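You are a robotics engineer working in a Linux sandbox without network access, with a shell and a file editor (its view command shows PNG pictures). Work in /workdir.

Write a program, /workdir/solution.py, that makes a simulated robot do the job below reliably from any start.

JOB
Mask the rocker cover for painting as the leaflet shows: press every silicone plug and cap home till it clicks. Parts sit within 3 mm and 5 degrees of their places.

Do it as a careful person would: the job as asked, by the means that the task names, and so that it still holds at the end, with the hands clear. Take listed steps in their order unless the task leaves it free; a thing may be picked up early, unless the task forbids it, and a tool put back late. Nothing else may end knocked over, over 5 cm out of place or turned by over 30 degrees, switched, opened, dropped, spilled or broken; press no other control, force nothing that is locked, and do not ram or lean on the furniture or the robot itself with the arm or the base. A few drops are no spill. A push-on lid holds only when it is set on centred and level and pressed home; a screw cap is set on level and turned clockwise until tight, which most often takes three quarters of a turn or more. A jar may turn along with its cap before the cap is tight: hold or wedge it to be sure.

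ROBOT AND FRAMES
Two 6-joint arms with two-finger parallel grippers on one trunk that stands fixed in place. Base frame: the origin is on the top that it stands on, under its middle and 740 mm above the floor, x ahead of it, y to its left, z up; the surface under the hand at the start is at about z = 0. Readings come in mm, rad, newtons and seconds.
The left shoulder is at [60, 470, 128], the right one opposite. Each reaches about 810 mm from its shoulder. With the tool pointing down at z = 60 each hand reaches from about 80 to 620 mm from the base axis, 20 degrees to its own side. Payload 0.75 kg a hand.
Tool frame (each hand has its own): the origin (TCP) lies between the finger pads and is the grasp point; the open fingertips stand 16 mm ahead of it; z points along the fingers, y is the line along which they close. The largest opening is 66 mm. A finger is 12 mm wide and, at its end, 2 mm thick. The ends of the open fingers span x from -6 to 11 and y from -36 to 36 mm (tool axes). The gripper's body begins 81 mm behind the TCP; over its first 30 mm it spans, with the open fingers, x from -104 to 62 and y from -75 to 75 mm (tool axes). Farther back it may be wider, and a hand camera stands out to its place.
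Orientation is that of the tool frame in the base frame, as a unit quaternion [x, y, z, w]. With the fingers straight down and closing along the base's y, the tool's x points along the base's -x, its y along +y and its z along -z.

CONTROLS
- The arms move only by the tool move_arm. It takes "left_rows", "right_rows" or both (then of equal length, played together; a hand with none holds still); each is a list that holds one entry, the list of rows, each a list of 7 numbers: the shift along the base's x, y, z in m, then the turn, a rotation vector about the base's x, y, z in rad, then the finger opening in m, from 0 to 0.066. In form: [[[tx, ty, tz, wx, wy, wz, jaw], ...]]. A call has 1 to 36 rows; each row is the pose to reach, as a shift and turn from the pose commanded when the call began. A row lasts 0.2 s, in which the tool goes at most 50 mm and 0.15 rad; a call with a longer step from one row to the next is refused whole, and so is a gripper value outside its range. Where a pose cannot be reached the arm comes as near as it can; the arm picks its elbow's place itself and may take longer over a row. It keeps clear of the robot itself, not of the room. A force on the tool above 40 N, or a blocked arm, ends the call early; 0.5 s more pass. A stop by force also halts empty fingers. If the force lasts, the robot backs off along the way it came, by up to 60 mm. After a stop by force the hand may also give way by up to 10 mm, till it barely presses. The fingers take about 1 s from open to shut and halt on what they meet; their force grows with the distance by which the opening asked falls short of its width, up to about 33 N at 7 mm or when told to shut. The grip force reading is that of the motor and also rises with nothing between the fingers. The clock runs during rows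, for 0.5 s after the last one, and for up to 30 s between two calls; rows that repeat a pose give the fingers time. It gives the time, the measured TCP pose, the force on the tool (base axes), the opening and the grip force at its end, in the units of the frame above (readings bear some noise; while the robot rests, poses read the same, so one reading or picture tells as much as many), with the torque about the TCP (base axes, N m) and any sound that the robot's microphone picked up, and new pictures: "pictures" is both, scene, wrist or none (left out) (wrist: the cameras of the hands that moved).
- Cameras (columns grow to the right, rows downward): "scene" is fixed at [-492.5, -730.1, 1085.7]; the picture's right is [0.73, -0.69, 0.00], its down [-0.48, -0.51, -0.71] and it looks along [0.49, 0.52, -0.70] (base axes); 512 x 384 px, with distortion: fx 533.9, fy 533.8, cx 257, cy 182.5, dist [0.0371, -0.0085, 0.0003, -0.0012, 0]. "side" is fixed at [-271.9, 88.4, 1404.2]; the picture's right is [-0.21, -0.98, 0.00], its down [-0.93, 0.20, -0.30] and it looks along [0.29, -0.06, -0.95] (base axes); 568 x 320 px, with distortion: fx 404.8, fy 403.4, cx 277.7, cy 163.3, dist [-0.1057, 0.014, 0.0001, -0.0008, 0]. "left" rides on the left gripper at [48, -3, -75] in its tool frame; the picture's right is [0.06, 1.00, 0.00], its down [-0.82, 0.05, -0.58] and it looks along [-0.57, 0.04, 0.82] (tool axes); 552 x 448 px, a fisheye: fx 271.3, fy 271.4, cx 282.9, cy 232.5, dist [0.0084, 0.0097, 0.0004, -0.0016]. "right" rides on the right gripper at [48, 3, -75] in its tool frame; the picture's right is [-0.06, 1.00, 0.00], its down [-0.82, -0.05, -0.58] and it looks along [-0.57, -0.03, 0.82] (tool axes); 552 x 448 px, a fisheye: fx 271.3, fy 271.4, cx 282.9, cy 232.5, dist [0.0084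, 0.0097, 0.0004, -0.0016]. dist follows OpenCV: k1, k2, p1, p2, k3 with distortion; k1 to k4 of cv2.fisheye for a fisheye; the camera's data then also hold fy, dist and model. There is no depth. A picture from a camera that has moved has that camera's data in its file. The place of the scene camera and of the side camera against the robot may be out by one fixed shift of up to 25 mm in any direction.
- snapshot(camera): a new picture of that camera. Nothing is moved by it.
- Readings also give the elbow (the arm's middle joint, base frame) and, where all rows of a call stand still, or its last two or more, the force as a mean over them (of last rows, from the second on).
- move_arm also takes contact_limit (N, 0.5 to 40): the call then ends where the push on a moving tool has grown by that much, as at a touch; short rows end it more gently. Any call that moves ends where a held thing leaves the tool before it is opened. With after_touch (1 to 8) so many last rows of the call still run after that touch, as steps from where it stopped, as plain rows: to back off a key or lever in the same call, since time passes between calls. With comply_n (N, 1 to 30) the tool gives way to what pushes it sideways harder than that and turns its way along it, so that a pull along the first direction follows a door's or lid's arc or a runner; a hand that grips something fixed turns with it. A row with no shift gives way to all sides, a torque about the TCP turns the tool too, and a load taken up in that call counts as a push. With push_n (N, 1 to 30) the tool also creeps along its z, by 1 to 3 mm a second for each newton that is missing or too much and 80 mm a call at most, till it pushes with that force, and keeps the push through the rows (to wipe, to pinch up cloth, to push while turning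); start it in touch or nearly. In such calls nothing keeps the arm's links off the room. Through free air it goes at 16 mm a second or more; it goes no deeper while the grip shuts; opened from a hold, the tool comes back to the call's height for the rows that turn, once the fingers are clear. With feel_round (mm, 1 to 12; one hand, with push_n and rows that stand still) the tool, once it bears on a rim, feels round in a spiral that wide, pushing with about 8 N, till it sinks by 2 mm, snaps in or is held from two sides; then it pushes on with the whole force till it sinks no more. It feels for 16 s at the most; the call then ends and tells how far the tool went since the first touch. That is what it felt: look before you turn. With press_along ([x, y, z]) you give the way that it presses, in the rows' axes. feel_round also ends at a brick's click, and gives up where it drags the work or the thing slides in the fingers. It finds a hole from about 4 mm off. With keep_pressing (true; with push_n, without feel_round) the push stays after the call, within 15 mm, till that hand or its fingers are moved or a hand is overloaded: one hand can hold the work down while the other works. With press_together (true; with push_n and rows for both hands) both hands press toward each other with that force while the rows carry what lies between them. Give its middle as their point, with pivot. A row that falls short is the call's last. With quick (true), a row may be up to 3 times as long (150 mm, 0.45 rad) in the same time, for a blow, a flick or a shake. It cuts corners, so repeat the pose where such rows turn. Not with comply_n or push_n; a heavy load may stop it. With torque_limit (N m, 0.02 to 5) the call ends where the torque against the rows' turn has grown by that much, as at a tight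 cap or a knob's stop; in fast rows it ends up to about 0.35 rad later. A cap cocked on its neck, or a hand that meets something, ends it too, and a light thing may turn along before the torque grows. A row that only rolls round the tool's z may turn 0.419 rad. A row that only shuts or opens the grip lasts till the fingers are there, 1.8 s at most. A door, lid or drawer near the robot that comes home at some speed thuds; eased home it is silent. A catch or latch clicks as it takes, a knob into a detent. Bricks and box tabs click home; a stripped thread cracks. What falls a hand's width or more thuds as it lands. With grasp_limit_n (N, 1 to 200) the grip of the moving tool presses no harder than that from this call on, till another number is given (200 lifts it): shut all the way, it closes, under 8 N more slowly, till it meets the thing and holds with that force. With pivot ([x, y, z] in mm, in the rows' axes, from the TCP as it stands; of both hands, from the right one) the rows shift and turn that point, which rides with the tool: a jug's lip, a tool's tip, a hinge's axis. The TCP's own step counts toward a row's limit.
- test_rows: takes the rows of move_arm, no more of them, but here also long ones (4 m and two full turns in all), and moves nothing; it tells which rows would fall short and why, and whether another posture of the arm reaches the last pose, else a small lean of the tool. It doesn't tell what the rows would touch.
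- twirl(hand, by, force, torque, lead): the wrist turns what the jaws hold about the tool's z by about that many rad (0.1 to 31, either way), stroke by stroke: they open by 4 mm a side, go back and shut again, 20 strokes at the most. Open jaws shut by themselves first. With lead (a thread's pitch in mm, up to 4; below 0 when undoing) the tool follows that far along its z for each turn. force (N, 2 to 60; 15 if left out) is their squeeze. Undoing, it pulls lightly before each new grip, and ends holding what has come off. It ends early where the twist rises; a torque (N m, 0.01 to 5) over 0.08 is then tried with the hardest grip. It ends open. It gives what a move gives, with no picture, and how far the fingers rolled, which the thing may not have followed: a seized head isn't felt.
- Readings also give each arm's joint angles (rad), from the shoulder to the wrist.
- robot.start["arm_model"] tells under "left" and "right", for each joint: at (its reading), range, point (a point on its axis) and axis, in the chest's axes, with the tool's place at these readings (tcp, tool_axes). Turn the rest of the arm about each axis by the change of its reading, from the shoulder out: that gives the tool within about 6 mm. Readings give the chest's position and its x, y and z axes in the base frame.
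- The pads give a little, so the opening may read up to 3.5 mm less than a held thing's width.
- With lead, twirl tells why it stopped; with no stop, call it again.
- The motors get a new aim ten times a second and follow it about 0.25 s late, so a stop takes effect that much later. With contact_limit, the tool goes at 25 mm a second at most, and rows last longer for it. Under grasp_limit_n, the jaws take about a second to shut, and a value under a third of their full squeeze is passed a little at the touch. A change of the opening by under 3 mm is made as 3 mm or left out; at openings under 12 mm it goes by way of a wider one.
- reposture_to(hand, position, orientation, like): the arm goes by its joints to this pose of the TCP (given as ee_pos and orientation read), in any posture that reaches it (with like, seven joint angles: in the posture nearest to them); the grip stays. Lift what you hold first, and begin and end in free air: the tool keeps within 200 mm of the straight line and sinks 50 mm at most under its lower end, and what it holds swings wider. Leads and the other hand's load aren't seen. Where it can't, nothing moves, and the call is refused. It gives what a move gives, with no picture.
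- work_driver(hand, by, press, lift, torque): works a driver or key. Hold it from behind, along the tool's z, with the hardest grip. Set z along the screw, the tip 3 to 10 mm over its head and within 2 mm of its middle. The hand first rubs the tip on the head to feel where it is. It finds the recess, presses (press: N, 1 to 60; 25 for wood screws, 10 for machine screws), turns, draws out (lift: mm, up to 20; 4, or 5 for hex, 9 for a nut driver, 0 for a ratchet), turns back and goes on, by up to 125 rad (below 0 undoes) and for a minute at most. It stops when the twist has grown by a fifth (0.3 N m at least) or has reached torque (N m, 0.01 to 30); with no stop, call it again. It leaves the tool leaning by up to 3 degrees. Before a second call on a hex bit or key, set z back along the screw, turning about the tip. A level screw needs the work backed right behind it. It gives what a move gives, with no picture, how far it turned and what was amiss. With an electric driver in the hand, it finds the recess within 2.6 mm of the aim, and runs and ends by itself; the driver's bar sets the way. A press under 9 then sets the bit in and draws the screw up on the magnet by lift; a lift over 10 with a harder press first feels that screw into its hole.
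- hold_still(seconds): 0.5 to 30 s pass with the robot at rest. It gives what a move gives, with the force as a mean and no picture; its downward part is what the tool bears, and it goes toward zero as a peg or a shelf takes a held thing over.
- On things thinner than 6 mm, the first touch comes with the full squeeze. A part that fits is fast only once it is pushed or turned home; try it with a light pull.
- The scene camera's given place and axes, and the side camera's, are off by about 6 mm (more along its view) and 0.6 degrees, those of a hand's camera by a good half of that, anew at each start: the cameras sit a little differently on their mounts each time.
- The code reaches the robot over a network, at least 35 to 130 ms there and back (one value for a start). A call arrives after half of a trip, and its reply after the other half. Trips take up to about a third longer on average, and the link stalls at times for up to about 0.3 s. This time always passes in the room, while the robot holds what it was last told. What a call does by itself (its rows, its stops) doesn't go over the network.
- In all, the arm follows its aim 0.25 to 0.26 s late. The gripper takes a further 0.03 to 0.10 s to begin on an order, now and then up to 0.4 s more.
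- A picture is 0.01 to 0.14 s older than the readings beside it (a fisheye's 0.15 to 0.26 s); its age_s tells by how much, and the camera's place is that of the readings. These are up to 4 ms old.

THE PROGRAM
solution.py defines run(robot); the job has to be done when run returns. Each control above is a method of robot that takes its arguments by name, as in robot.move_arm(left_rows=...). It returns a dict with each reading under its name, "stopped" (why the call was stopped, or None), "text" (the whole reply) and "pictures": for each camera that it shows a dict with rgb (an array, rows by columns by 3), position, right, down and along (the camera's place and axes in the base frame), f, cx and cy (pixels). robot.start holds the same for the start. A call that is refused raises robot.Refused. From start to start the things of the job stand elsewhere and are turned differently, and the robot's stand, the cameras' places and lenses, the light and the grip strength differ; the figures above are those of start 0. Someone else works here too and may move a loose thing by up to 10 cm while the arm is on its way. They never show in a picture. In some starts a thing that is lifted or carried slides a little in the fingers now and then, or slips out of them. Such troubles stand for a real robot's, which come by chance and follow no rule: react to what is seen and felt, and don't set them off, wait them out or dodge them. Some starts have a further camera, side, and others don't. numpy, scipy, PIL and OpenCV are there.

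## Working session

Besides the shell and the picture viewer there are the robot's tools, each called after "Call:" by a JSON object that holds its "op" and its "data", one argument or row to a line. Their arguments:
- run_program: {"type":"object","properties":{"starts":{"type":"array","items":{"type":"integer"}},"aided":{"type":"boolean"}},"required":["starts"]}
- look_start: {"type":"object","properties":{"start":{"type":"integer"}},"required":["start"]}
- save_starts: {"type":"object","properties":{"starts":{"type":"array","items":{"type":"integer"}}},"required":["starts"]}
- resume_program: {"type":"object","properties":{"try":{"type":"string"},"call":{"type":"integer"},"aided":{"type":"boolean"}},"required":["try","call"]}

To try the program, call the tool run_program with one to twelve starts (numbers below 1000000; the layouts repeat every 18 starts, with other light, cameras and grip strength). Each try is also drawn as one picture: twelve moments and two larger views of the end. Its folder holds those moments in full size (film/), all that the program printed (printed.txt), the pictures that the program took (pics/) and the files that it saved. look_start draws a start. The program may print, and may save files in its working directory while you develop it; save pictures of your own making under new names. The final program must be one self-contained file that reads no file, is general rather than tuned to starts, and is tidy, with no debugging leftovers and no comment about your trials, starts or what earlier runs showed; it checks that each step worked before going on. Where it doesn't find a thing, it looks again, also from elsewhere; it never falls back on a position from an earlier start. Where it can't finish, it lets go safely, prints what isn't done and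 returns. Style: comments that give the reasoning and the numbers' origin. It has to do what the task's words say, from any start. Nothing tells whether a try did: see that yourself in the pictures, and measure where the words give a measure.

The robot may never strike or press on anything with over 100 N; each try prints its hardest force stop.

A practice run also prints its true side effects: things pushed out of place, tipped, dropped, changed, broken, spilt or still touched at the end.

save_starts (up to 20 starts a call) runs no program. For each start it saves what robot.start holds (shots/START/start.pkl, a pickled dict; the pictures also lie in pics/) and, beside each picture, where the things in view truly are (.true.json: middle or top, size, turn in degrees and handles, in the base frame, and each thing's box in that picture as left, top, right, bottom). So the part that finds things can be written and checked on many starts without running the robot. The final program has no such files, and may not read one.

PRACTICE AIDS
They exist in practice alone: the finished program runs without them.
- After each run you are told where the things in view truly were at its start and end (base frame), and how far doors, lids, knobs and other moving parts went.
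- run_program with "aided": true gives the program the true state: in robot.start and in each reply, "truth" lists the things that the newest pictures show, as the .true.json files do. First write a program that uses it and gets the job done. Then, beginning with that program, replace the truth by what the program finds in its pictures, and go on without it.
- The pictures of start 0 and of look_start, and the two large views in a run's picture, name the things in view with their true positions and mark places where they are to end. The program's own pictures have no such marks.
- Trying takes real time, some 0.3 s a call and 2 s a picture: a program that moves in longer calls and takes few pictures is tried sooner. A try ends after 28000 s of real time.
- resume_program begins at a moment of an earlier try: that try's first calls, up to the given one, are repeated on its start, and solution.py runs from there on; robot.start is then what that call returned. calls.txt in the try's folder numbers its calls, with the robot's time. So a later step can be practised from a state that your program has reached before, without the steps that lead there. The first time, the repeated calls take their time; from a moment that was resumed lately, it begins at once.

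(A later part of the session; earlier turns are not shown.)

```bash
cd /workdir; python3 -c "
from PIL import Image
W=Image.new('RGB',(552*3,448*3))
for k,i in enumerate([2,3,4,5,7,8,9,13,15]):
    W.paste(Image.open(f'shots/{i}/pics/000_right.png'),((k%3)*552,(k//3)*448))
W.save('v/a.png')
Image.open('shots/0/pics/000_side.png').crop((200,35,345,135)).resize((1160,800),Image.LANCZOS).save('v/b.png')
"; cat runs/002_start7/pics/*.json | head -20; ls -R runs; cat shots/7/pics/000_scene.true.json
```

```text
{"position": [304.0, 377.8, 375.5], "right": [-0.0592, 0.9982, 0.0013], "down": [0.8222, 0.048, 0.5672], "along": [0.5662, 0.0347, -0.8236], "f": 271.3, "cx": 282.9, "cy": 232.5, "fy": 271.4, "dist": [0.0084, 0.0097, 0.0004, -0.0016], "model": "fisheye", "age_s": 0.245}{"position": [305.8, -32.9, 299.6], "right": [0.0587, 0.9982, -0.0151], "down": [0.8212, -0.0397, 0.5692], "along": [0.5675, -0.0458, -0.8221], "f": 271.3, "cx": 282.9, "cy": 232.5, "fy": 271.4, "dist": [0.0084, 0.0097, 0.0004, -0.0016], "model": "fisheye", "age_s": 0.207}{"position": [-205.7, -424.1, 813.3], "right": [0.7138, -0.7003, 0.0], "down": [-0.5085, -0.5183, -0.6876], "along": [0.4816, 0.4908, -0.7261], "f": 476.7, "cx": 257.0, "cy": 182.5, "fy": 476.6, "dist": [0.0371, -0.0085, 0.0003, -0.0012, 0], "model": "radial", "age_s": 0.045}{"position": [-17.2, 214.3, 1022.6], "right": [-0.4461, -0.895, 0.0], "down": [-0.8784, 0.4378, -0.1916], "along": [0.1715, -0.0855, -0.9815], "f": 355.4, "cx": 277.7, "cy": 163.3, "fy": 354.2, "dist": [-0.1057, 0.014, 0.0001, -0.0008, 0], "model": "radial", "age_s": 0.052}runs:
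002_start7

runs/002_start7:
pics

runs/002_start7/pics:
000_left.json
000_left.png
000_right.json
000_right.png
000_scene.json
000_scene.png
000_side.json
000_side.png
{"time_s": 0.0, "things": [{"name": "yellow filler plug", "centre": [162.0, 376.0, 16.0], "size": [37.0, 37.0, 32.0], "yaw": -83.0, "tilt": 82, "foot_top_z": [-10.0, 42.0], "box": [131, 161, 151, 179]}, {"name": "red well plug", "centre": [386.0, 259.0, 12.0], "size": [29.0, 29.0, 32.0], "yaw": 84.0, "tilt": 82, "foot_top_z": [-10.0, 34.0], "box": [236, 143, 252, 157]}, {"name": "red well plug", "centre": [279.0, 358.0, 28.0], "size": [29.0, 29.0, 32.0], "yaw": -90.0, "tilt": 0, "foot_top_z": [12.0, 44.0], "box": [178, 139, 190, 153]}, {"name": "red well plug", "centre": [269.0, 228.0, 14.0], "size": [29.0, 29.0, 32.0], "yaw": 121.0, "tilt": 70, "foot_top_z": [-7.0, 36.0], "box": [209, 174, 225, 185]}, {"name": "blue thread plug", "centre": [336.0, 222.0, 6.0], "size": [16.0, 16.0, 30.0], "yaw": 118.0, "tilt": 82, "foot_top_z": [-7.0, 18.0], "box": [233, 166, 243, 173]}, {"name": "blue thread plug", "centre": [240.0, 401.0, 14.0], "size": [16.0, 16.0, 30.0], "yaw": 70.0, "tilt": 121, "foot_top_z": [-2.0, 30.0], "box": [156, 147, 167, 153]}, {"name": "blue thread plug", "centre": [291.0, 321.0, 18.0], "size": [16.0, 16.0, 30.0], "yaw": 27.0, "tilt": 82, "foot_top_z": [6.0, 29.0], "box": [194, 151, 204, 160]}, {"name": "blue thread plug", "centre": [181.0, 214.0, 6.0], "size": [16.0, 16.0, 30.0], "yaw": 69.0, "tilt": 82, "foot_top_z": [-7.0, 18.0], "box": [184, 201, 197, 210]}, {"name": "orange stub cap", "centre": [288.0, -144.0, 13.0], "size": [18.0, 18.0, 26.0], "yaw": 94.0, "tilt": 0, "foot_top_z": [0.0, 26.0], "box": [340, 264, 351, 279]}, {"name": "orange stub cap", "centre": [232.0, -176.0, 21.0], "size":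 [18.0, 18.0, 26.0], "yaw": -95.0, "tilt": 88, "foot_top_z": [9.0, 33.0], "box": [332, 290, 348, 306]}, {"name": "green stud cap", "centre": [264.0, -281.0, 18.0], "size": [12.0, 12.0, 24.0], "yaw": 12.0, "tilt": 90, "foot_top_z": [10.0, 26.0], "box": [390, 318, 404, 331]}, {"name": "green stud cap", "centre": [233.0, -218.0, 18.0], "size": [12.0, 12.0, 24.0], "yaw": -124.0, "tilt": 90, "foot_top_z": [10.0, 27.0], "box": [352, 308, 366, 316]}, {"name": "green stud cap", "centre": [184.0, -274.0, 18.0], "size": [12.0, 12.0, 24.0], "yaw": 90.0, "tilt": 86, "foot_top_z": [9.0, 27.0], "box": [360, 345, 375, 359]}, {"name": "green stud cap", "centre": [363.0, -313.0, 6.0], "size": [12.0, 12.0, 24.0], "yaw": 115.0, "tilt": 89, "foot_top_z": [-2.0, 14.0]}, {"name": "masking leaflet", "centre": [530.0, -24.0, 133.0], "size": [420.0, 193.0, 265.0], "yaw": -88.0, "tilt": 0, "foot_top_z": [0.0, 265.0], "box": [276, 41, 509, 231]}, {"name": "rocker cover", "centre": [270.0, 40.0, 34.0], "size": [340.0, 172.0, 67.0], "yaw": -90.0, "tilt": 0, "foot_top_z": [0.0, 67.0], "box": [196, 166, 357, 299]}]}
```

View /workdir/v/a.png

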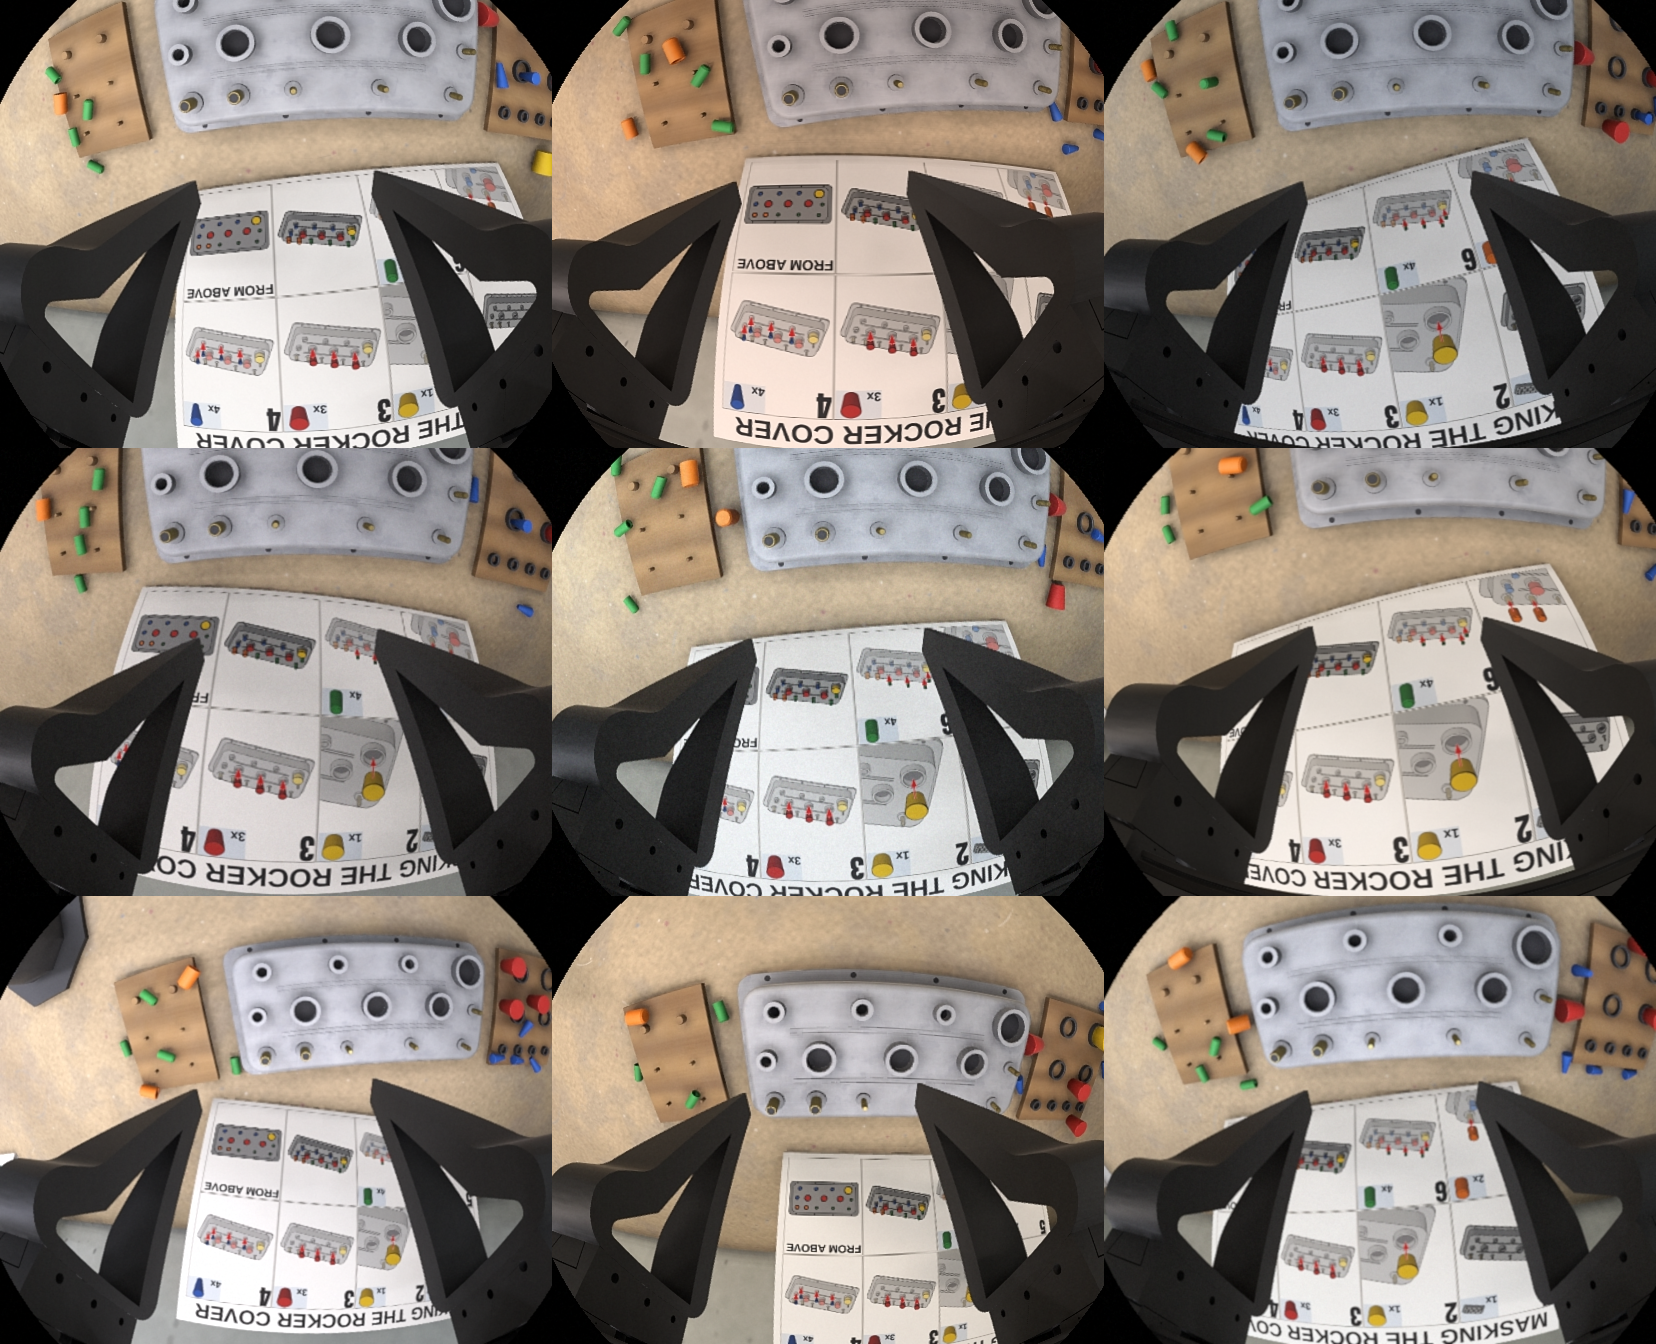

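View /workdir/runs/002_start7/pics/000_side.png

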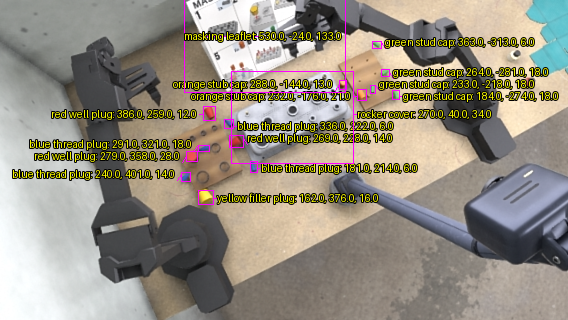

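```bash
mkdir -p /workdir/dev; cd /workdir; cat > dev/explib.py <<'EOF'
import numpy as np, pickle, time, os
from scipy.spatial.transform import Rotation as Rot
DOWN = np.array([[-1.,0,0],[0,1,0],[0,0,-1]])
def Rz(a): return Rot.from_euler('z',a,degrees=True).as_matrix()
def Ry(a): return Rot.from_euler('y',a,degrees=True).as_matrix()
def ori(yaw,pitch=0):
    # pitch>0: tool +x (camera side) goes down
    return Rz(yaw)@DOWN@Ry(-pitch)
LOG=[]
class Arm:
    def __init__(s,robot,h):
        s.r=robot; s.h=h; s.take(robot.start); s.cp=s.p.copy(); s.cR=s.R.copy(); s.jaw=s.w
    def take(s,d):
        s.d=d; s.p=np.array(d[s.h+'_ee_pos'],float); s.R=Rot.from_quat(d[s.h+'_orientation']).as_matrix(); s.w=min(66,d[s.h+'_grip_width'])
        s.f=np.array(d[s.h+'_ft_force'])
    def rows(s,dp,dR,jaw,step=40,rstep=0.13,hold=0):
        rv=Rot.from_matrix(dR).as_rotvec()
        n=int(max(1,np.ceil(np.linalg.norm(dp)/step),np.ceil(np.linalg.norm(rv)/rstep)))
        return [[*(dp*k/n/1000),*(rv*k/n),jaw/1000] for k in list(range(1,n+1))+[n]*hold]
    def go(s,p,R=None,jaw=None,pic=False,tag='',step=40,hold=0,**kw):
        p=np.array(p,float); R=s.cR if R is None else R
        if jaw is not None: s.jaw=jaw
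        rows=s.rows(p-s.cp,R@s.cR.T,s.jaw,step=step,hold=hold)
        rows=[[float(x) for x in r] for r in rows]
        if pic: kw['pictures']='wrist' if pic is True else pic
        t0=time.time()
        d=s.r.move_arm(**{s.h+'_rows':[rows]},**kw)
        s.cp=p; s.cR=R; s.take(d)
        e=Rot.from_matrix(s.R@R.T).as_rotvec()*57.3
        print(tag,s.h,'t',d['t'],'cmd',p.round(1),'err',(s.p-p).round(1),e.round(1),'f',s.f,'w',s.w,d[s.h+'_finger_force'],d['stopped'],'real %.1f'%(time.time()-t0))
        LOG.append(dict(tag=tag,hand=s.h,cp=p,cR=R,d=d))
        return d
def save(robot):
    pickle.dump(dict(start=robot.start,log=LOG),open('log.pkl','wb'))
EOF
cat > dev/e1.py <<'EOF'
def run(robot):
    print(os.getcwd(), os.listdir('.'))
    L=Arm(robot,'left'); R=Arm(robot,'right')
    print(robot.start.get('truth'))
    c=np.array([270,40,0.])
    try:
        R.go([330,-400,260],ori(0))
        d=L.go(c+[0,100,230],ori(-60),pic=True)
        print(d['text'])
        print(d.keys())
        for dy in (120,0,-100):
            for yaw,pitch,z,dx in ((-60,0,150,0),(-90,0,120,0),(-90,-30,130,0),(0,0,140,20),(0,-25,140,-10),(-45,30,150,0)):
                L.go(c+[dx,dy,z],ori(yaw,pitch),pic=True,hold=1)
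        L.go([280,300,200],ori(-30),pic=True)
        L.go([280,300,120],ori(-30),pic=True)
        L.go([280,300,120],ori(-30),jaw=0,pic='both',hold=3)
        L.go([330,400,260],ori(0))
        R.go([300,-250,200],ori(40),pic=True)
        R.go([290,-220,110],ori(40),pic=True)
        R.go([290,-220,110],ori(-40),pic=True)
        R.go([290,-220,110],ori(130),pic='both')
        R.go([290,-220,200],ori(60))
        for dy in (-120,0,100):
            for yaw,pitch,z,dx in ((60,0,150,0),(90,0,120,0),(90,-30,130,0),(0,0,140,20),(0,-25,140,-10),(45,30,150,0)):
                R.go(c+[dx,dy,z],ori(yaw,pitch),pic=True,hold=1)
    finally:
        save(robot)
EOF
cat dev/explib.py dev/e1.py > solution.py
```

```text
(no output)
```

Call:
{"op": "run_program", "data": {
  "starts": [7],
  "aided": true
}}

```text
start 7: the program ran to its end; ended at 102 s after 47 calls; force stops 0; side effects: none; picture: runs/003_start7/film.png
truly, at the start (base frame, mm): yellow filler plug middle [162.0, 376.0, 16.0], turned -83.0 degrees; red well plug middle [386.0, 259.0, 12.0], turned 84.0 degrees; red well plug middle [279.0, 358.0, 28.0], turned -90.0 degrees; red well plug middle [269.0, 228.0, 14.0], turned 121.0 degrees; blue thread plug middle [336.0, 222.0, 6.0], turned 118.0 degrees; blue thread plug middle [240.0, 401.0, 14.0], turned 70.0 degrees; blue thread plug middle [291.0, 321.0, 18.0], turned 27.0 degrees; blue thread plug middle [181.0, 214.0, 6.0], turned 69.0 degrees; orange stub cap middle [288.0, -144.0, 13.0], turned 94.0 degrees; orange stub cap middle [232.0, -176.0, 21.0], turned -95.0 degrees; green stud cap middle [264.0, -281.0, 18.0], turned 12.0 degrees; green stud cap middle [233.0, -218.0, 18.0], turned -124.0 degrees; green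 stud cap middle [184.0, -274.0, 18.0], turned 90.0 degrees; green stud cap middle [363.0, -313.0, 6.0], turned 115.0 degrees; masking leaflet middle [530.0, -24.0, 133.0], turned -88.0 degrees; rocker cover middle [270.0, 40.0, 34.0], turned -90.0 degrees
truly, at the end (base frame, mm): yellow filler plug middle [162.0, 376.0, 16.0], turned -83.0 degrees; red well plug middle [386.0, 259.0, 12.0], turned 84.0 degrees; red well plug middle [279.0, 358.0, 28.0], turned -90.0 degrees; red well plug middle [269.0, 228.0, 14.0], turned 121.0 degrees; blue thread plug middle [336.0, 222.0, 6.0], turned 118.0 degrees; blue thread plug middle [240.0, 401.0, 14.0], turned 70.0 degrees; blue thread plug middle [291.0, 321.0, 18.0], turned 27.0 degrees; blue thread plug middle [181.0, 214.0, 6.0], turned 69.0 degrees; orange stub cap middle [288.0, -144.0, 13.0], turned 94.0 degrees; orange stub cap middle [232.0, -176.0, 21.0], turned -95.0 degrees; green stud cap middle [264.0, -281.0, 18.0], turned 12.0 degrees; green stud cap middle [233.0, -218.0, 18.0], turned -124.0 degrees; green stud cap middle [184.0, -274.0, 18.0], turned 90.0 degrees; green stud cap middle [363.0, -313.0, 6.0], turned 115.0 degrees; rocker cover middle [270.0, 40.0, 34.0], turned -90.0 degrees; plug board middle [274.0, 320.0, 10.0], turned -90.0 degrees
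 w 66 0.0 None real 0.7
 right t 56.3 cmd [ 290. -220.  110.] err [-0.9 -2.2  9.5] [ 0.3 -1.2  0.1] f [2.2 1.8 2.8] w 66 0.1 None real 1.0
 right t 61.6 cmd [ 290. -220.  110.] err [-3.2 -4.5  7.4] [-0.7  2.  -0.6] f [-3.1 -5.8 -1.2] w 66 0.0 None real 1.7
 right t 64.3 cmd [ 290. -220.  200.] err [-1.  -2.  -2.6] [-0.2  2.1  0.6] f [-0.8  1.  -7.3] w 66 0.1 None real 0.5
 right t 66.0 cmd [270. -80. 150.] err [-2.4 -5.1  6.8] [0.3 1.4 0. ] f [ -4.9 -10.3  -3.4] w 66 0.1 None real 0.8
 right t 67.8 cmd [270. -80. 120.] err [-1.  -1.  10.4] [ 0.6  1.4 -0.2] f [1.5 3.6 4.8] w 66 0.1 None real 0.8
 right t 69.6 cmd [270. -80. 130.] err [-1.5 -3.1  6.9] [ 0.1  1.5 -0.9] f [ -7.3 -17.9  -3.4] w 66 0.1 None real 0.9
 right t 73.0 cmd [290. -80. 140.] err [-1.1 -0.9 -5. ] [-0.6  0.5  0.3] f [ 8.4 13.3  1.9] w 66 0.0 None real 1.2
 right t 74.6 cmd [260. -80. 140.] err [-2.8 -3.   6.9] [ 0.1 -0.6 -0.6] f [ -8.9 -11.2  -3.9] w 66 0.0 None real 0.8
 right t 77.4 cmd [270. -80. 150.] err [-0.8 -1.6 -2.2] [-0.7  1.2  0.2] f [ 5.4 10.3  0.8] w 66 0.0 None real 1.0
 right t 79.2 cmd [270.  40. 150.] err [-0.2 -3.8  4.4] [ 0.5  0.8 -0.4] f [ -8.9 -22.3  -6.4] w 66 0.0 None real 0.8
 right t 81.0 cmd [270.  40. 120.] err [-1.6 -2.1  2.5] [-0.4  1.7 -0.2] f [-1.6 -2.9 -0.3] w 66 0.0 None real 0.8
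 right t 82.0 cmd [270.  40. 130.] err [-0.2 -3.  -3.3] [23.4  1.8 -0.6] f [ 0.5 -0.1  2.2] w 66 0.0 None real 0.6
 right t 85.5 cmd [290.  40. 140.] err [ -1.6  -4.2 -18.1] [ -1.2 -23.3   0.7] f [-1.5 -7.  -6. ] w 66 0.1 None real 1.1
 right t 87.0 cmd [260.  40. 140.] err [-3.4 -3.8 -3.6] [  0.4 -24.2   0. ] f [ -8.5 -20.2  -5.8] w 66 0.1 None real 0.8
 right t 89.9 cmd [270.  40. 150.] err [  0.   -3.  -17.7] [ 15.6 -15.9   0.6] f [ 2.8 13.3 -2. ] w 66 0.1 None real 1.0
 right t 91.7 cmd [270. 140. 150.] err [-2.5 -3.5 -6.7] [ 20.1 -10.9   0.1] f [ -7.2 -23.8  -6.1] w 66 0.2 None real 0.8
 right t 93.5 cmd [270. 140. 120.] err [-3.1 -3.5 -6.8] [23.   1.3  0.1] f [ -7.9 -19.5  -3.3] w 66 0.1 None real 0.9
 right t 94.5 cmd [270. 140. 130.] err [ -0.6  -4.3 -17.3] [49.5  1.6 -0.3] f [-0.1 -0.2  1.6] w 66 0.1 None real 0.6
 right t 96.8 cmd [290. 140. 140.] err [-11.   -6.9 -38.5] [  6.9 -33.9  45.6] f [ 0.3 -2.5 -3.2] w 66 0.1 None real 1.0
 right t 98.5 cmd [260. 140. 140.] err [-13.4  -4.2 -20.4] [ 26.2 -35.4  37.3] f [-3.9 -8.1 -1.4] w 66 0.1 None real 0.8
 right t 101.5 cmd [270. 140. 150.] err [-11.1  -3.3 -39.9] [ 12.6 -33.7  43.8] f [ 1.3 11.7 -5.9] w 66 0.2 None real 1.1
```

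```bash
cd /workdir; ls runs/003_start7 runs/003_start7/film; head -c 9000 runs/003_start7/printed.txt; head -20 runs/003_start7/calls.txt; ls runs/003_start7/pics | head -20
```

```text
runs/003_start7:
calls.txt
film
film.png
log.pkl
pics
printed.txt
solution.py

runs/003_start7/film:
00_0s.png
01_10s.png
02_15s.png
03_27s.png
04_39s.png
05_46s.png
06_56s.png
07_62s.png
08_73s.png
09_85s.png
10_92s.png
11_102s.png
/workdir/runs/003_start7 ['.link', 'solution.py', 'printed.txt', 'pics']
[{'name': 'yellow filler plug', 'centre': [162.0, 376.0, 16.0], 'size': [37.0, 37.0, 32.0], 'yaw': -83.0, 'tilt': 82, 'foot_top_z': [-10.0, 42.0]}, {'name': 'red well plug', 'centre': [386.0, 259.0, 12.0], 'size': [29.0, 29.0, 32.0], 'yaw': 84.0, 'tilt': 82, 'foot_top_z': [-10.0, 34.0]}, {'name': 'red well plug', 'centre': [279.0, 358.0, 28.0], 'size': [29.0, 29.0, 32.0], 'yaw': -90.0, 'tilt': 0, 'foot_top_z': [12.0, 44.0]}, {'name': 'red well plug', 'centre': [269.0, 228.0, 14.0], 'size': [29.0, 29.0, 32.0], 'yaw': 121.0, 'tilt': 70, 'foot_top_z': [-7.0, 36.0]}, {'name': 'blue thread plug', 'centre': [336.0, 222.0, 6.0], 'size': [16.0, 16.0, 30.0], 'yaw': 118.0, 'tilt': 82, 'foot_top_z': [-7.0, 18.0]}, {'name': 'blue thread plug', 'centre': [240.0, 401.0, 14.0], 'size': [16.0, 16.0, 30.0], 'yaw': 70.0, 'tilt': 121, 'foot_top_z': [-2.0, 30.0]}, {'name': 'blue thread plug', 'centre': [291.0, 321.0, 18.0], 'size': [16.0, 16.0, 30.0], 'yaw': 27.0, 'tilt': 82, 'foot_top_z': [6.0, 29.0]}, {'name': 'blue thread plug', 'centre': [181.0, 214.0, 6.0], 'size': [16.0, 16.0, 30.0], 'yaw': 69.0, 'tilt': 82, 'foot_top_z': [-7.0, 18.0]}, {'name': 'orange stub cap', 'centre': [288.0, -144.0, 13.0], 'size': [18.0, 18.0, 26.0], 'yaw': 94.0, 'tilt': 0, 'foot_top_z': [0.0, 26.0]}, {'name': 'orange stub cap',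 'centre': [232.0, -176.0, 21.0], 'size': [18.0, 18.0, 26.0], 'yaw': -95.0, 'tilt': 88, 'foot_top_z': [9.0, 33.0]}, {'name': 'green stud cap', 'centre': [264.0, -281.0, 18.0], 'size': [12.0, 12.0, 24.0], 'yaw': 12.0, 'tilt': 90, 'foot_top_z': [10.0, 26.0]}, {'name': 'green stud cap', 'centre': [233.0, -218.0, 18.0], 'size': [12.0, 12.0, 24.0], 'yaw': -124.0, 'tilt': 90, 'foot_top_z': [10.0, 27.0]}, {'name': 'green stud cap', 'centre': [184.0, -274.0, 18.0], 'size': [12.0, 12.0, 24.0], 'yaw': 90.0, 'tilt': 86, 'foot_top_z': [9.0, 27.0]}, {'name': 'green stud cap', 'centre': [363.0, -313.0, 6.0], 'size': [12.0, 12.0, 24.0], 'yaw': 115.0, 'tilt': 89, 'foot_top_z': [-2.0, 14.0]}, {'name': 'masking leaflet', 'centre': [530.0, -24.0, 133.0], 'size': [420.0, 193.0, 265.0], 'yaw': -88.0, 'tilt': 0, 'foot_top_z': [0.0, 265.0]}, {'name': 'rocker cover', 'centre': [270.0, 40.0, 34.0], 'size': [340.0, 172.0, 67.0], 'yaw': -90.0, 'tilt': 0, 'foot_top_z': [0.0, 67.0]}]
 right t 2.6 cmd [ 330. -400.  260.] err [3.2 1.2 4.9] [0.8 0.3 0. ] f [9.7 2.6 3.8] w 66 0.1 None real 0.6
 left t 5.0 cmd [270. 140. 230.] err [-1.9  4.6 -1.8] [0.  0.5 0.3] f [-5.6  9.8 -5.9] w 66 0.1 None real 1.3
t: 5.0
left_ee_pos: [268.1, 144.6, 228.2]
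left_orientation: [0.498, 0.867, -0.002, -0.004]
left_ft_force: [-5.6, 9.8, -5.9]
left_wrist_torque: [0.35, 0.13, 0.0]
left_grip_width: 66.1
left_finger_force: 0.1
left_joint angles: [0.998, 0.094, 0.0, 1.456, 0.007, 1.599, -0.044]
left_elbow: [107.1, 396.9, 421.0]
right_ee_pos: [333.1, -400.1, 264.4]
right_orientation: [0.002, 1.0, 0.007, -0.004]
right_ft_force: [8.1, 2.9, 3.7]
right_wrist_torque: [-0.04, -0.25, -0.03]
right_grip_width: 66.1
right_finger_force: 0.0
right_joint angles: [0.239, -0.248, 0.0, 1.716, 0.016, 1.679, 0.243]
right_elbow: [44.9, -474.1, 433.0]
left joints allow a turn about the tool's z of: [2.967, -2.967]
chest position: [0.1, -0.1, 128.0]
chest axes: [[1.0, 0.0, 0.0], [0.0, 1.0, 0.0], [0.0, 0.0, 1.0]]
dict_keys(['stopped', 'text', 't', 'left_ee_pos', 'left_orientation', 'left_ft_force', 'left_wrist_torque', 'left_grip_width', 'left_finger_force', 'left_joint angles', 'left_elbow', 'right_ee_pos', 'right_orientation', 'right_ft_force', 'right_wrist_torque', 'right_grip_width', 'right_finger_force', 'right_joint angles', 'right_elbow', "left joints allow a turn about the tool's z of", 'chest position', 'chest axes', 'truth', 'pictures'])
 left t 6.5 cmd [270. 160. 150.] err [-1.9 -0.5 -5.3] [0.8 1.  0.1] f [  6.1 -11.3   2.2] w 66 0.1 None real 0.8
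 left t 8.3 cmd [270. 160. 120.] err [-1.  -0.1  5.1] [-0.5  0.3  0.3] f [ 1.9 -1.6  5.9] w 66 0.1 None real 1.1
 left t 10.1 cmd [270. 160. 130.] err [-2.1  2.  -0.3] [-0.3  0.6  0.4] f [-6.1 13.8 -3.4] w 66 0.0 None real 0.9
 left t 13.5 cmd [290. 160. 140.] err [-1.6 -0.6 -8.5] [ 1.4  0.6 -0.3] f [  7.7 -10.7   0.7] w 66 0.0 None real 1.2
 left t 15.1 cmd [260. 160. 140.] err [-2.5  2.3  0.6] [ 0.6 -0.6 -0. ] f [-7.9  9.5 -3.9] w 66 0.1 None real 0.8
 left t 17.9 cmd [270. 160. 150.] err [-0.5  0.1 -5.4] [0.5 0.9 0.4] f [ 5.5 -9.9  2.1] w 66 0.0 None real 1.1
 left t 19.7 cmd [270.  40. 150.] err [ 0.4  4.  -1.3] [-0.1  0.1  0.3] f [-7.  14.7 -5.6] w 66 0.0 None real 0.9
 left t 21.7 cmd [270.  40. 120.] err [-1.   0.5  0.2] [-0.2  0.6  0.3] f [-0.9  2.6  0.6] w 66 0.1 None real 0.9
 left t 23.5 cmd [270.  40. 130.] err [-0.4 -0.1 -3.2] [-0.3  0.6  0.4] f [-9.8 25.1 -7. ] w 66 0.0 None real 0.9
 left t 26.9 cmd [290.  40. 140.] err [ -1.8   0.5 -15.8] [ 1.9  0.5 -0.3] f [  9.4 -17.7   2.8] w 66 0.0 None real 1.1
 left t 28.6 cmd [260.  40. 140.] err [-2.9  2.3 -2.4] [ 0.4 -0.8 -0.1] f [-9.6 14.9 -5.1] w 66 0.0 None real 0.8
 left t 31.4 cmd [270.  40. 150.] err [ -0.5   0.5 -13.7] [1.3 0.6 0.1] f [  4.7 -12.7   1.5] w 66 0.1 None real 1.0
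 left t 33.0 cmd [270. -60. 150.] err [ 0.4  6.4 -6. ] [-0.6 -0.4  1. ] f [-7.7 20.2 -6. ] w 66 0.2 None real 0.8
 left t 35.0 cmd [270. -60. 120.] err [ -1.7   5.8 -24.4] [0.8 1.1 0.6] f [ 11.2 -27.4   3.3] w 66 0.0 None real 1.0
 left t 36.0 cmd [270. -60. 130.] err [  0.1   7.  -13.4] [-26.7   0.6   0.7] f [-2.6  7.6  0.4] w 66 0.1 None real 0.6
 left t 39.4 cmd [290. -60. 140.] err [ -1.4   7.4 -15.3] [  0.8 -26.9   0.1] f [-2.5 11.1 -1.5] w 66 0.1 None real 1.1
 left t 41.0 cmd [260. -60. 140.] err [ -2.3   6.2 -12.8] [  1.1 -27.3   0.1] f [-2.9  3.9  1.6] w 66 0.1 None real 0.8
 left t 43.0 cmd [270. -60. 150.] err [ -4.3   6.4 -32.6] [-5.9 -1.5 17.5] f [  4.2 -16.6  -0.5] w 66 0.0 None real 0.9
 left t 45.7 cmd [280. 300. 200.] err [ -4.6   3.9 -16.2] [ 0.9 -8.8 17.1] f [ 7.  -7.1  2.3] w 66 0.2 None real 1.0
 left t 46.7 cmd [280. 300. 120.] err [-6.1  6.  -7.5] [ 0.  -8.7 17.1] f [ 0.9 -0.8  5.2] w 66 0.1 None real 0.7
 left t 48.9 cmd [280. 300. 120.] err [-5.8  7.1 -9.7] [ 0.4 -8.9 17.1] f [0.6 0.3 3.2] w 0.0 26.0 None real 0.9
 left t 50.5 cmd [330. 400. 260.] err [ -8.4   5.9 -15.9] [ 4.9 -7.  16.7] f [-6.9  2.3 -7.4] w 0.0 26.1 None real 0.3
 right t 52.3 cmd [ 300. -250.  200.] err [-1.6 -4.7  9. ] [ 0.9  0.7 -0.6] f [-4.2 -3.3 -1.8] w 66 0.0 None real 0.8
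 right t 53.5 cmd [ 290. -220.  110.] err [-0.2 -2.8 14.2] [ 1.3  0.1 -0.2] f [1.4 1.  4.4] w 66 0.0 None real 0.7
 right t 56.3 cmd [ 290. -220.  110.] err [-0.9 -2.2  9.5] [ 0.3 -1.2  0.1] f [2.2 1.8 2.8] w 66 0.1 None real 1.0
 right t 61.6 cmd [ 290. -220.  110.] err [-3.2 -4.5  7.4] [-0.7  2.  -0.6] f [-3.1 -5.8 -1.2] w 66 0.0 None real 1.7
 right t 64.3 cmd [ 290. -220.  200.] err [-1.  -2.  -2.6] [-0.2  2.1  0.6] f [-0.8  1.  -7.3] w 66 0.1 None real 0.5
 right t 66.0 cmd [270. -80. 150.] err [-2.4 -5.1  6.8] [0.3 1.4 0. ] f [ -4.9 -10.3  -3.4] w 66 0.1 None real 0.8
 right t 67.8 cmd [270. -80. 120.] err [-1.  -1.  10.4] [ 0.6  1.4 -0.2] f [1.5 3.6 4.8] w 66 0.1 None real 0.8
 right t 69.6 cmd [270. -80. 130.] err [-1.5 -3.1  6.9] [ 0.1  1.5 -0.9] f [ -7.3 -17.9  -3.4] w 66 0.1 None real 0.9
 right t 73.0 cmd [290. -80. 140.] err [-1.1 -0.9 -5. ] [-0.6  0.5  0.3] f [ 8.4 13.3  1.9] w 66 0.0 None real 1.2
 right t 74.6 cmd [260. -80. 140.] err [-2.8 -3.   6.9] [ 0.1 -0.6 -0.6] f [ -8.9 -11.2  -3.9] w 66 0.0 None real 0.8
 right t 77.4 cmd [270. -80. 150.] err [-0.8 -1.6 -2.2] [-0.7  1.2  0.2] f [ 5.4 10.3  0.8] w 66 0.0 None real 1.0
 right t 79.2 cmd [270.  40. 150.] err [-0.2 -3.8  4.4] [ 0.5  0.8 -0.4] f [ -8.9 -22.3  -6.4] w 66 0.0 None real 0.8
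 right t 81.0 cmd [270.  40. 120.] err [-1.6 -2.1  2.5] [-0.4  1.7 -0.2] f [-1.6 -2.9 -0.3] w 66 0.0 None real 0.8
 right t 82.0 cmd [270.  40. 130.] err [-0.2 -3.  -3.3] [23.4  1.8 -0.6] f [ 0.5 -0.1  2.2] w 66 0.0 None real 0.6
 right t 85.5 cmd [290.  40. 140.] err [ -1.6  -4.2 -18.1] [ -1.2 -23.3   0.7] f [-1.5 -7.  -6. ] w 66 0.1 None real 1.1
 right t 87.0 cmd [260.  40. 140.] err [-3.4 -3.8 -3.6] [  0.4 -24.2   0. ] f [ -8.5 -20.2  -5.8] w 66 0.1 None real 0.8
 right t 89.9 cmd [270.  40. 150.] err [  0.   -3.  -17.7] [ 15.6 -15.9   0.6] f [ 2.8 13.3 -2. ] w 66 0.1 None real 1.0
 right t 91.7 cmd [270. 140. 150.] err [-2.5 -3.5 -6.7] [ 20.1 -10.9   0.1] f [ -7.2 -23.8  -6.1] w 66 0.2 None real 0.8
 right t 93.5 cmd [270. 140. 120.] err [-3.1 -3.5 -6.8] [23.   1.3  0.1] f [ -7.9 -19.5  -3.3] w 66 0.1 None real 0.9
 right t 94.5 cmd [270. 140. 130.] err [ -0.6  -4.3 -17.3] [49.5  1.6 -0.3] f [-0.1 -0.2  1.6] w 66 0.1 None real 0.6
 right t 96.8 cmd [290. 140. 140.] err [-11.   -6.9 -38.5] [  6.9 -33.9  45.6] f [ 0.3 -2.5 -3.2] w 66 0.1 None real 1.0
 right t 98.5 cmd [260. 140. 140.] err [-13.4  -4.2 -20.4] [ 26.2 -35.4  37.3] f [-3.9 -8.1 -1.4] w 66 0.1 None real 0.8
 right t 101.5 cmd [270. 140. 150.] err [-11.1  -3.3 -39.9] [ 12.6 -33.1 2.6 s move_arm
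2 5.0 s move_arm
3 6.5 s move_arm
4 8.3 s move_arm
5 10.1 s move_arm
6 13.5 s move_arm
7 15.1 s move_arm
8 17.9 s move_arm
9 19.7 s move_arm
10 21.7 s move_arm
11 23.5 s move_arm
12 26.9 s move_arm
13 28.6 s move_arm
14 31.4 s move_arm
15 33.0 s move_arm
16 35.0 s move_arm
17 36.0 s move_arm
18 39.4 s move_arm
19 41.0 s move_arm
20 43.0 s move_arm
000_left.json
000_left.png
000_right.json
000_right.png
000_scene.json
000_scene.png
000_side.json
000_side.png
002_left.json
002_left.png
004_left.json
004_left.png
005_left.json
005_left.png
006_left.json
006_left.png
008_left.json
008_left.png
009_left.json
009_left.png
```

View /workdir/runs/003_start7/film.png

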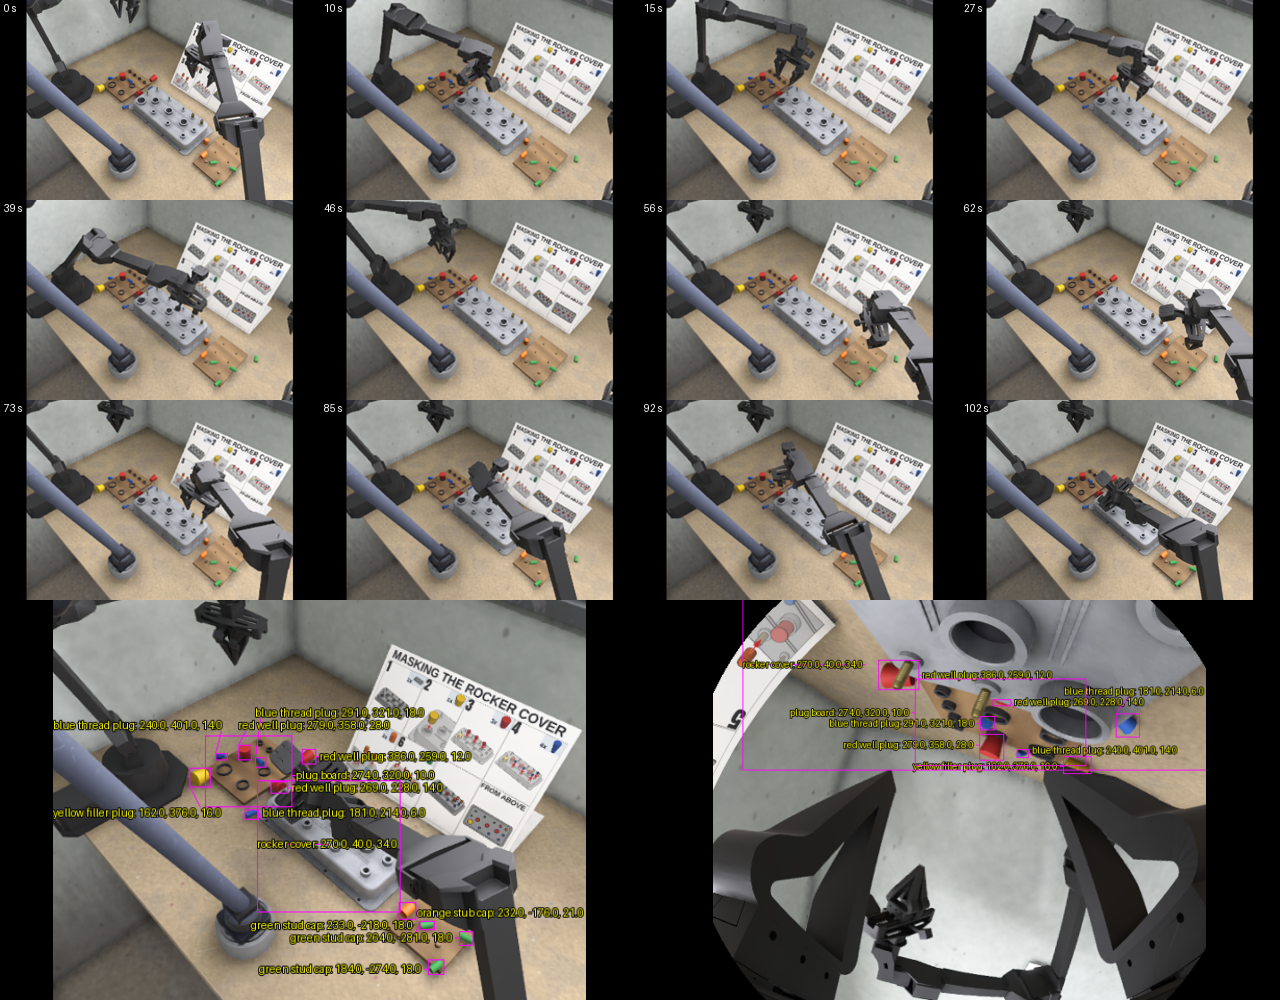

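```bash
cd /workdir; cat > dev/mont.py <<'EOF'
import sys
from PIL import Image, ImageDraw
def mont(files,out,cols=3,scale=1.0,crop=None):
    ims=[Image.open(f).convert('RGB') if isinstance(f,str) else Image.fromarray(f) for f in files]
    if crop: ims=[i.crop(crop) for i in ims]
    ims=[i.resize((int(i.width*scale),int(i.height*scale)),Image.BICUBIC) for i in ims]
    w=max(i.width for i in ims); h=max(i.height for i in ims)
    W=Image.new('RGB',(w*min(cols,len(ims)),h*((len(ims)+cols-1)//cols)))
    for k,i in enumerate(ims):
        W.paste(i,((k%cols)*w,(k//cols)*h))
        if isinstance(files[k],str): ImageDraw.Draw(W).text(((k%cols)*w+3,(k//cols)*h+3),files[k].split('/')[-1],fill=(255,0,255))
    W.save(out)
if __name__=='__main__':
    mont(sys.argv[4:],sys.argv[1],int(sys.argv[2]),float(sys.argv[3]))
EOF
ls runs/003_start7/pics/*.png | xargs -n1 basename | tr '\n' ' '; cd runs/003_start7/pics; python3 /workdir/dev/mont.py /workdir/v/a.png 3 1 002_left.png 004_left.png 005_left.png 006_left.png 008_left.png 009_left.png 010_left.png 012_left.png 013_left.png
```

```text
000_left.png 000_right.png 000_scene.png 000_side.png 002_left.png 004_left.png 005_left.png 006_left.png 008_left.png 009_left.png 011_left.png 012_left.png 013_left.png 015_left.png 016_left.png 018_left.png 019_left.png 020_left.png 022_left.png 023_left.png 024_left.png 026_left.png 027_left.png 028_left.png 030_left.png 031_left.png 031_scene.png 033_right.png 034_right.png 035_right.png 037_right.png 037_scene.png 039_right.png 040_right.png 042_right.png 043_right.png 045_right.png 046_right.png 047_right.png 049_right.png 050_right.png 051_right.png 053_right.png 054_right.png 055_right.png 057_right.png 058_right.png 059_right.png 061_right.png 062_right.png Traceback (most recent call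 last):
  File "/workdir/dev/mont.py", line 14, in <module>
    mont(sys.argv[4:],sys.argv[1],int(sys.argv[2]),float(sys.argv[3]))
    ~~~~^^^^^^^^^^^^^^^^^^^^^^^^^^^^^^^^^^^^^^^^^^^^^^^^^^^^^^^^^^^^^^
  File "/workdir/dev/mont.py", line 4, in mont
    ims=[Image.open(f).convert('RGB') if isinstance(f,str) else Image.fromarray(f) for f in files]
         ~~~~~~~~~~^^^
    fp = builtins.open(filename, "rb")
FileNotFoundError: [Errno 2] No such file or directory: '010_left.png'
```

View /workdir/v/a.png

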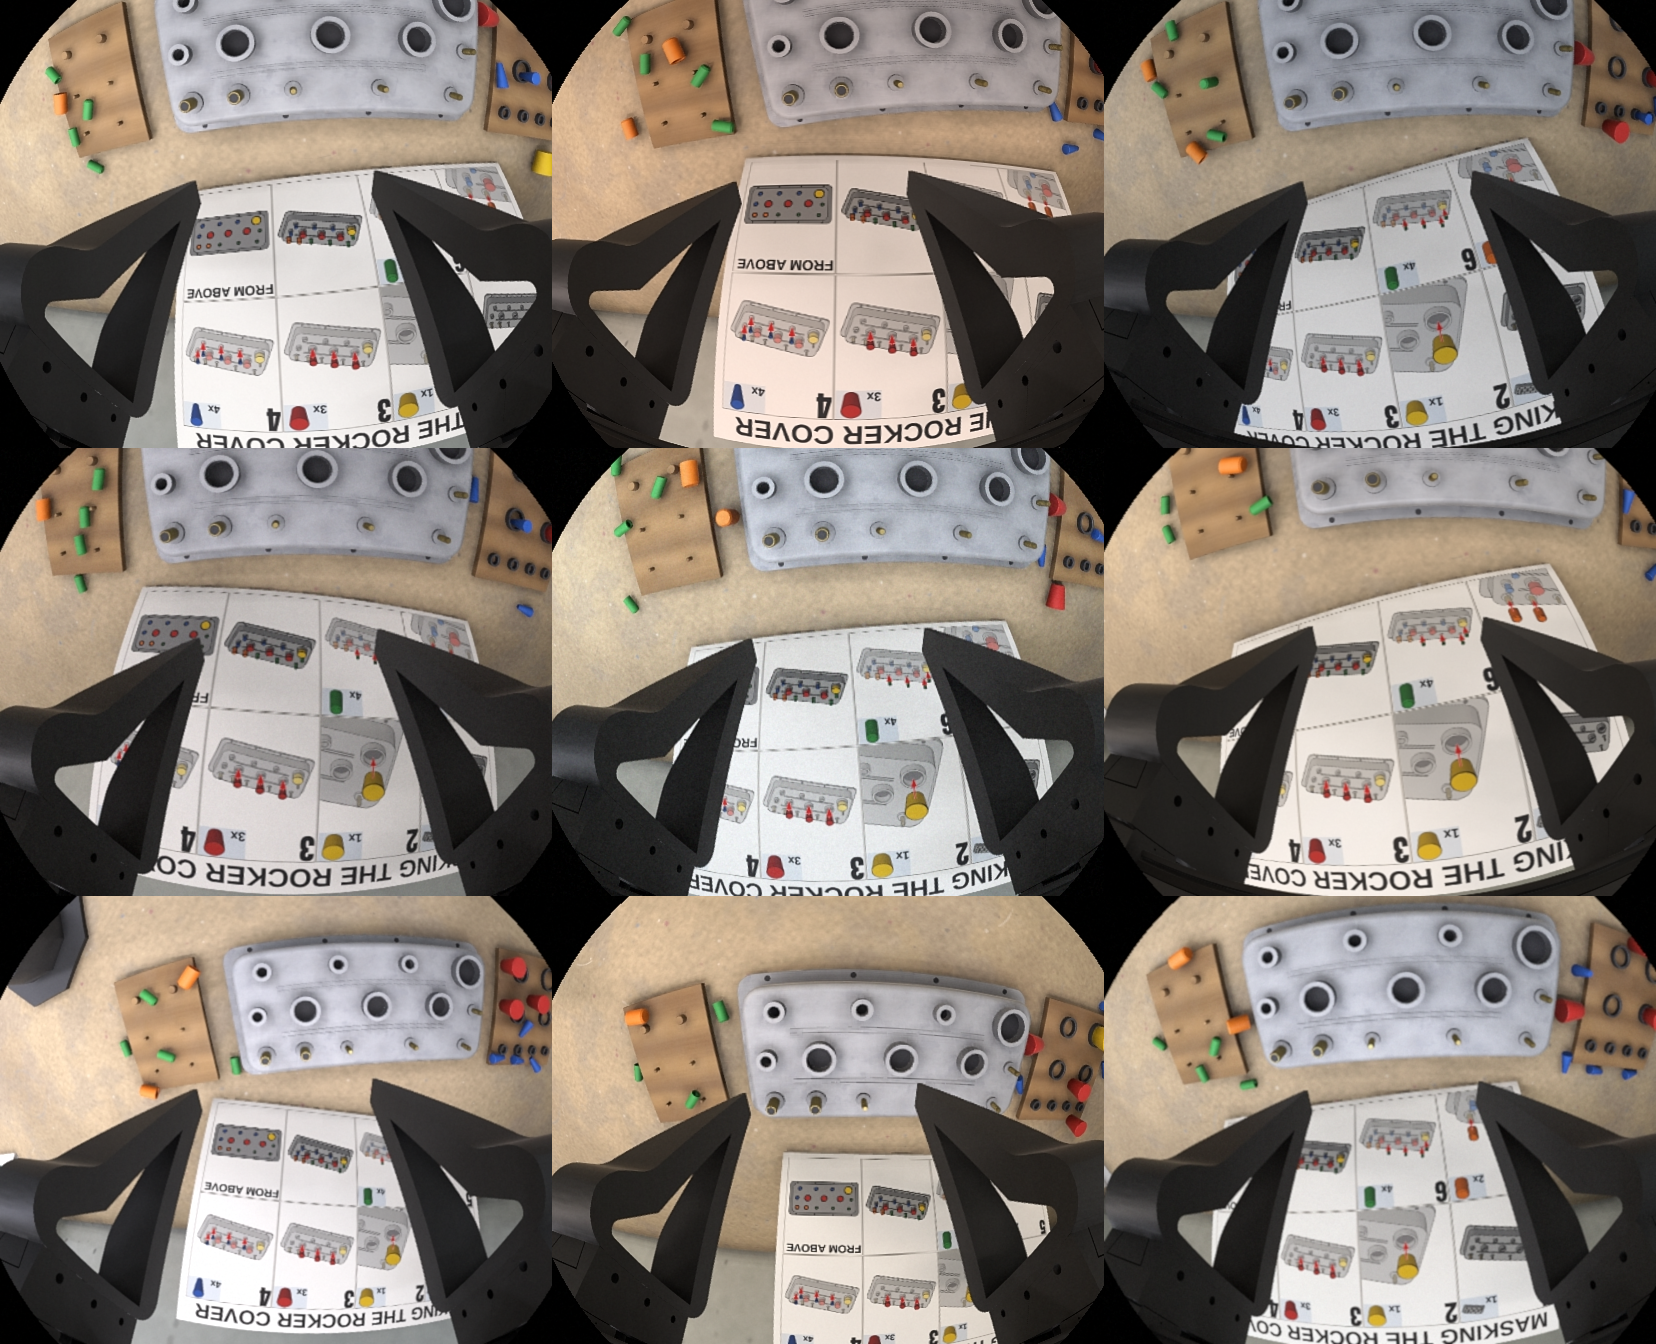

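```bash
cd /workdir/runs/003_start7/pics; python3 /workdir/dev/mont.py /workdir/v/a.png 3 1 002_left.png 005_left.png 009_left.png 015_left.png 030_left.png 031_left.png 034_right.png 035_right.png 042_right.png
```

```text
(no output)
```

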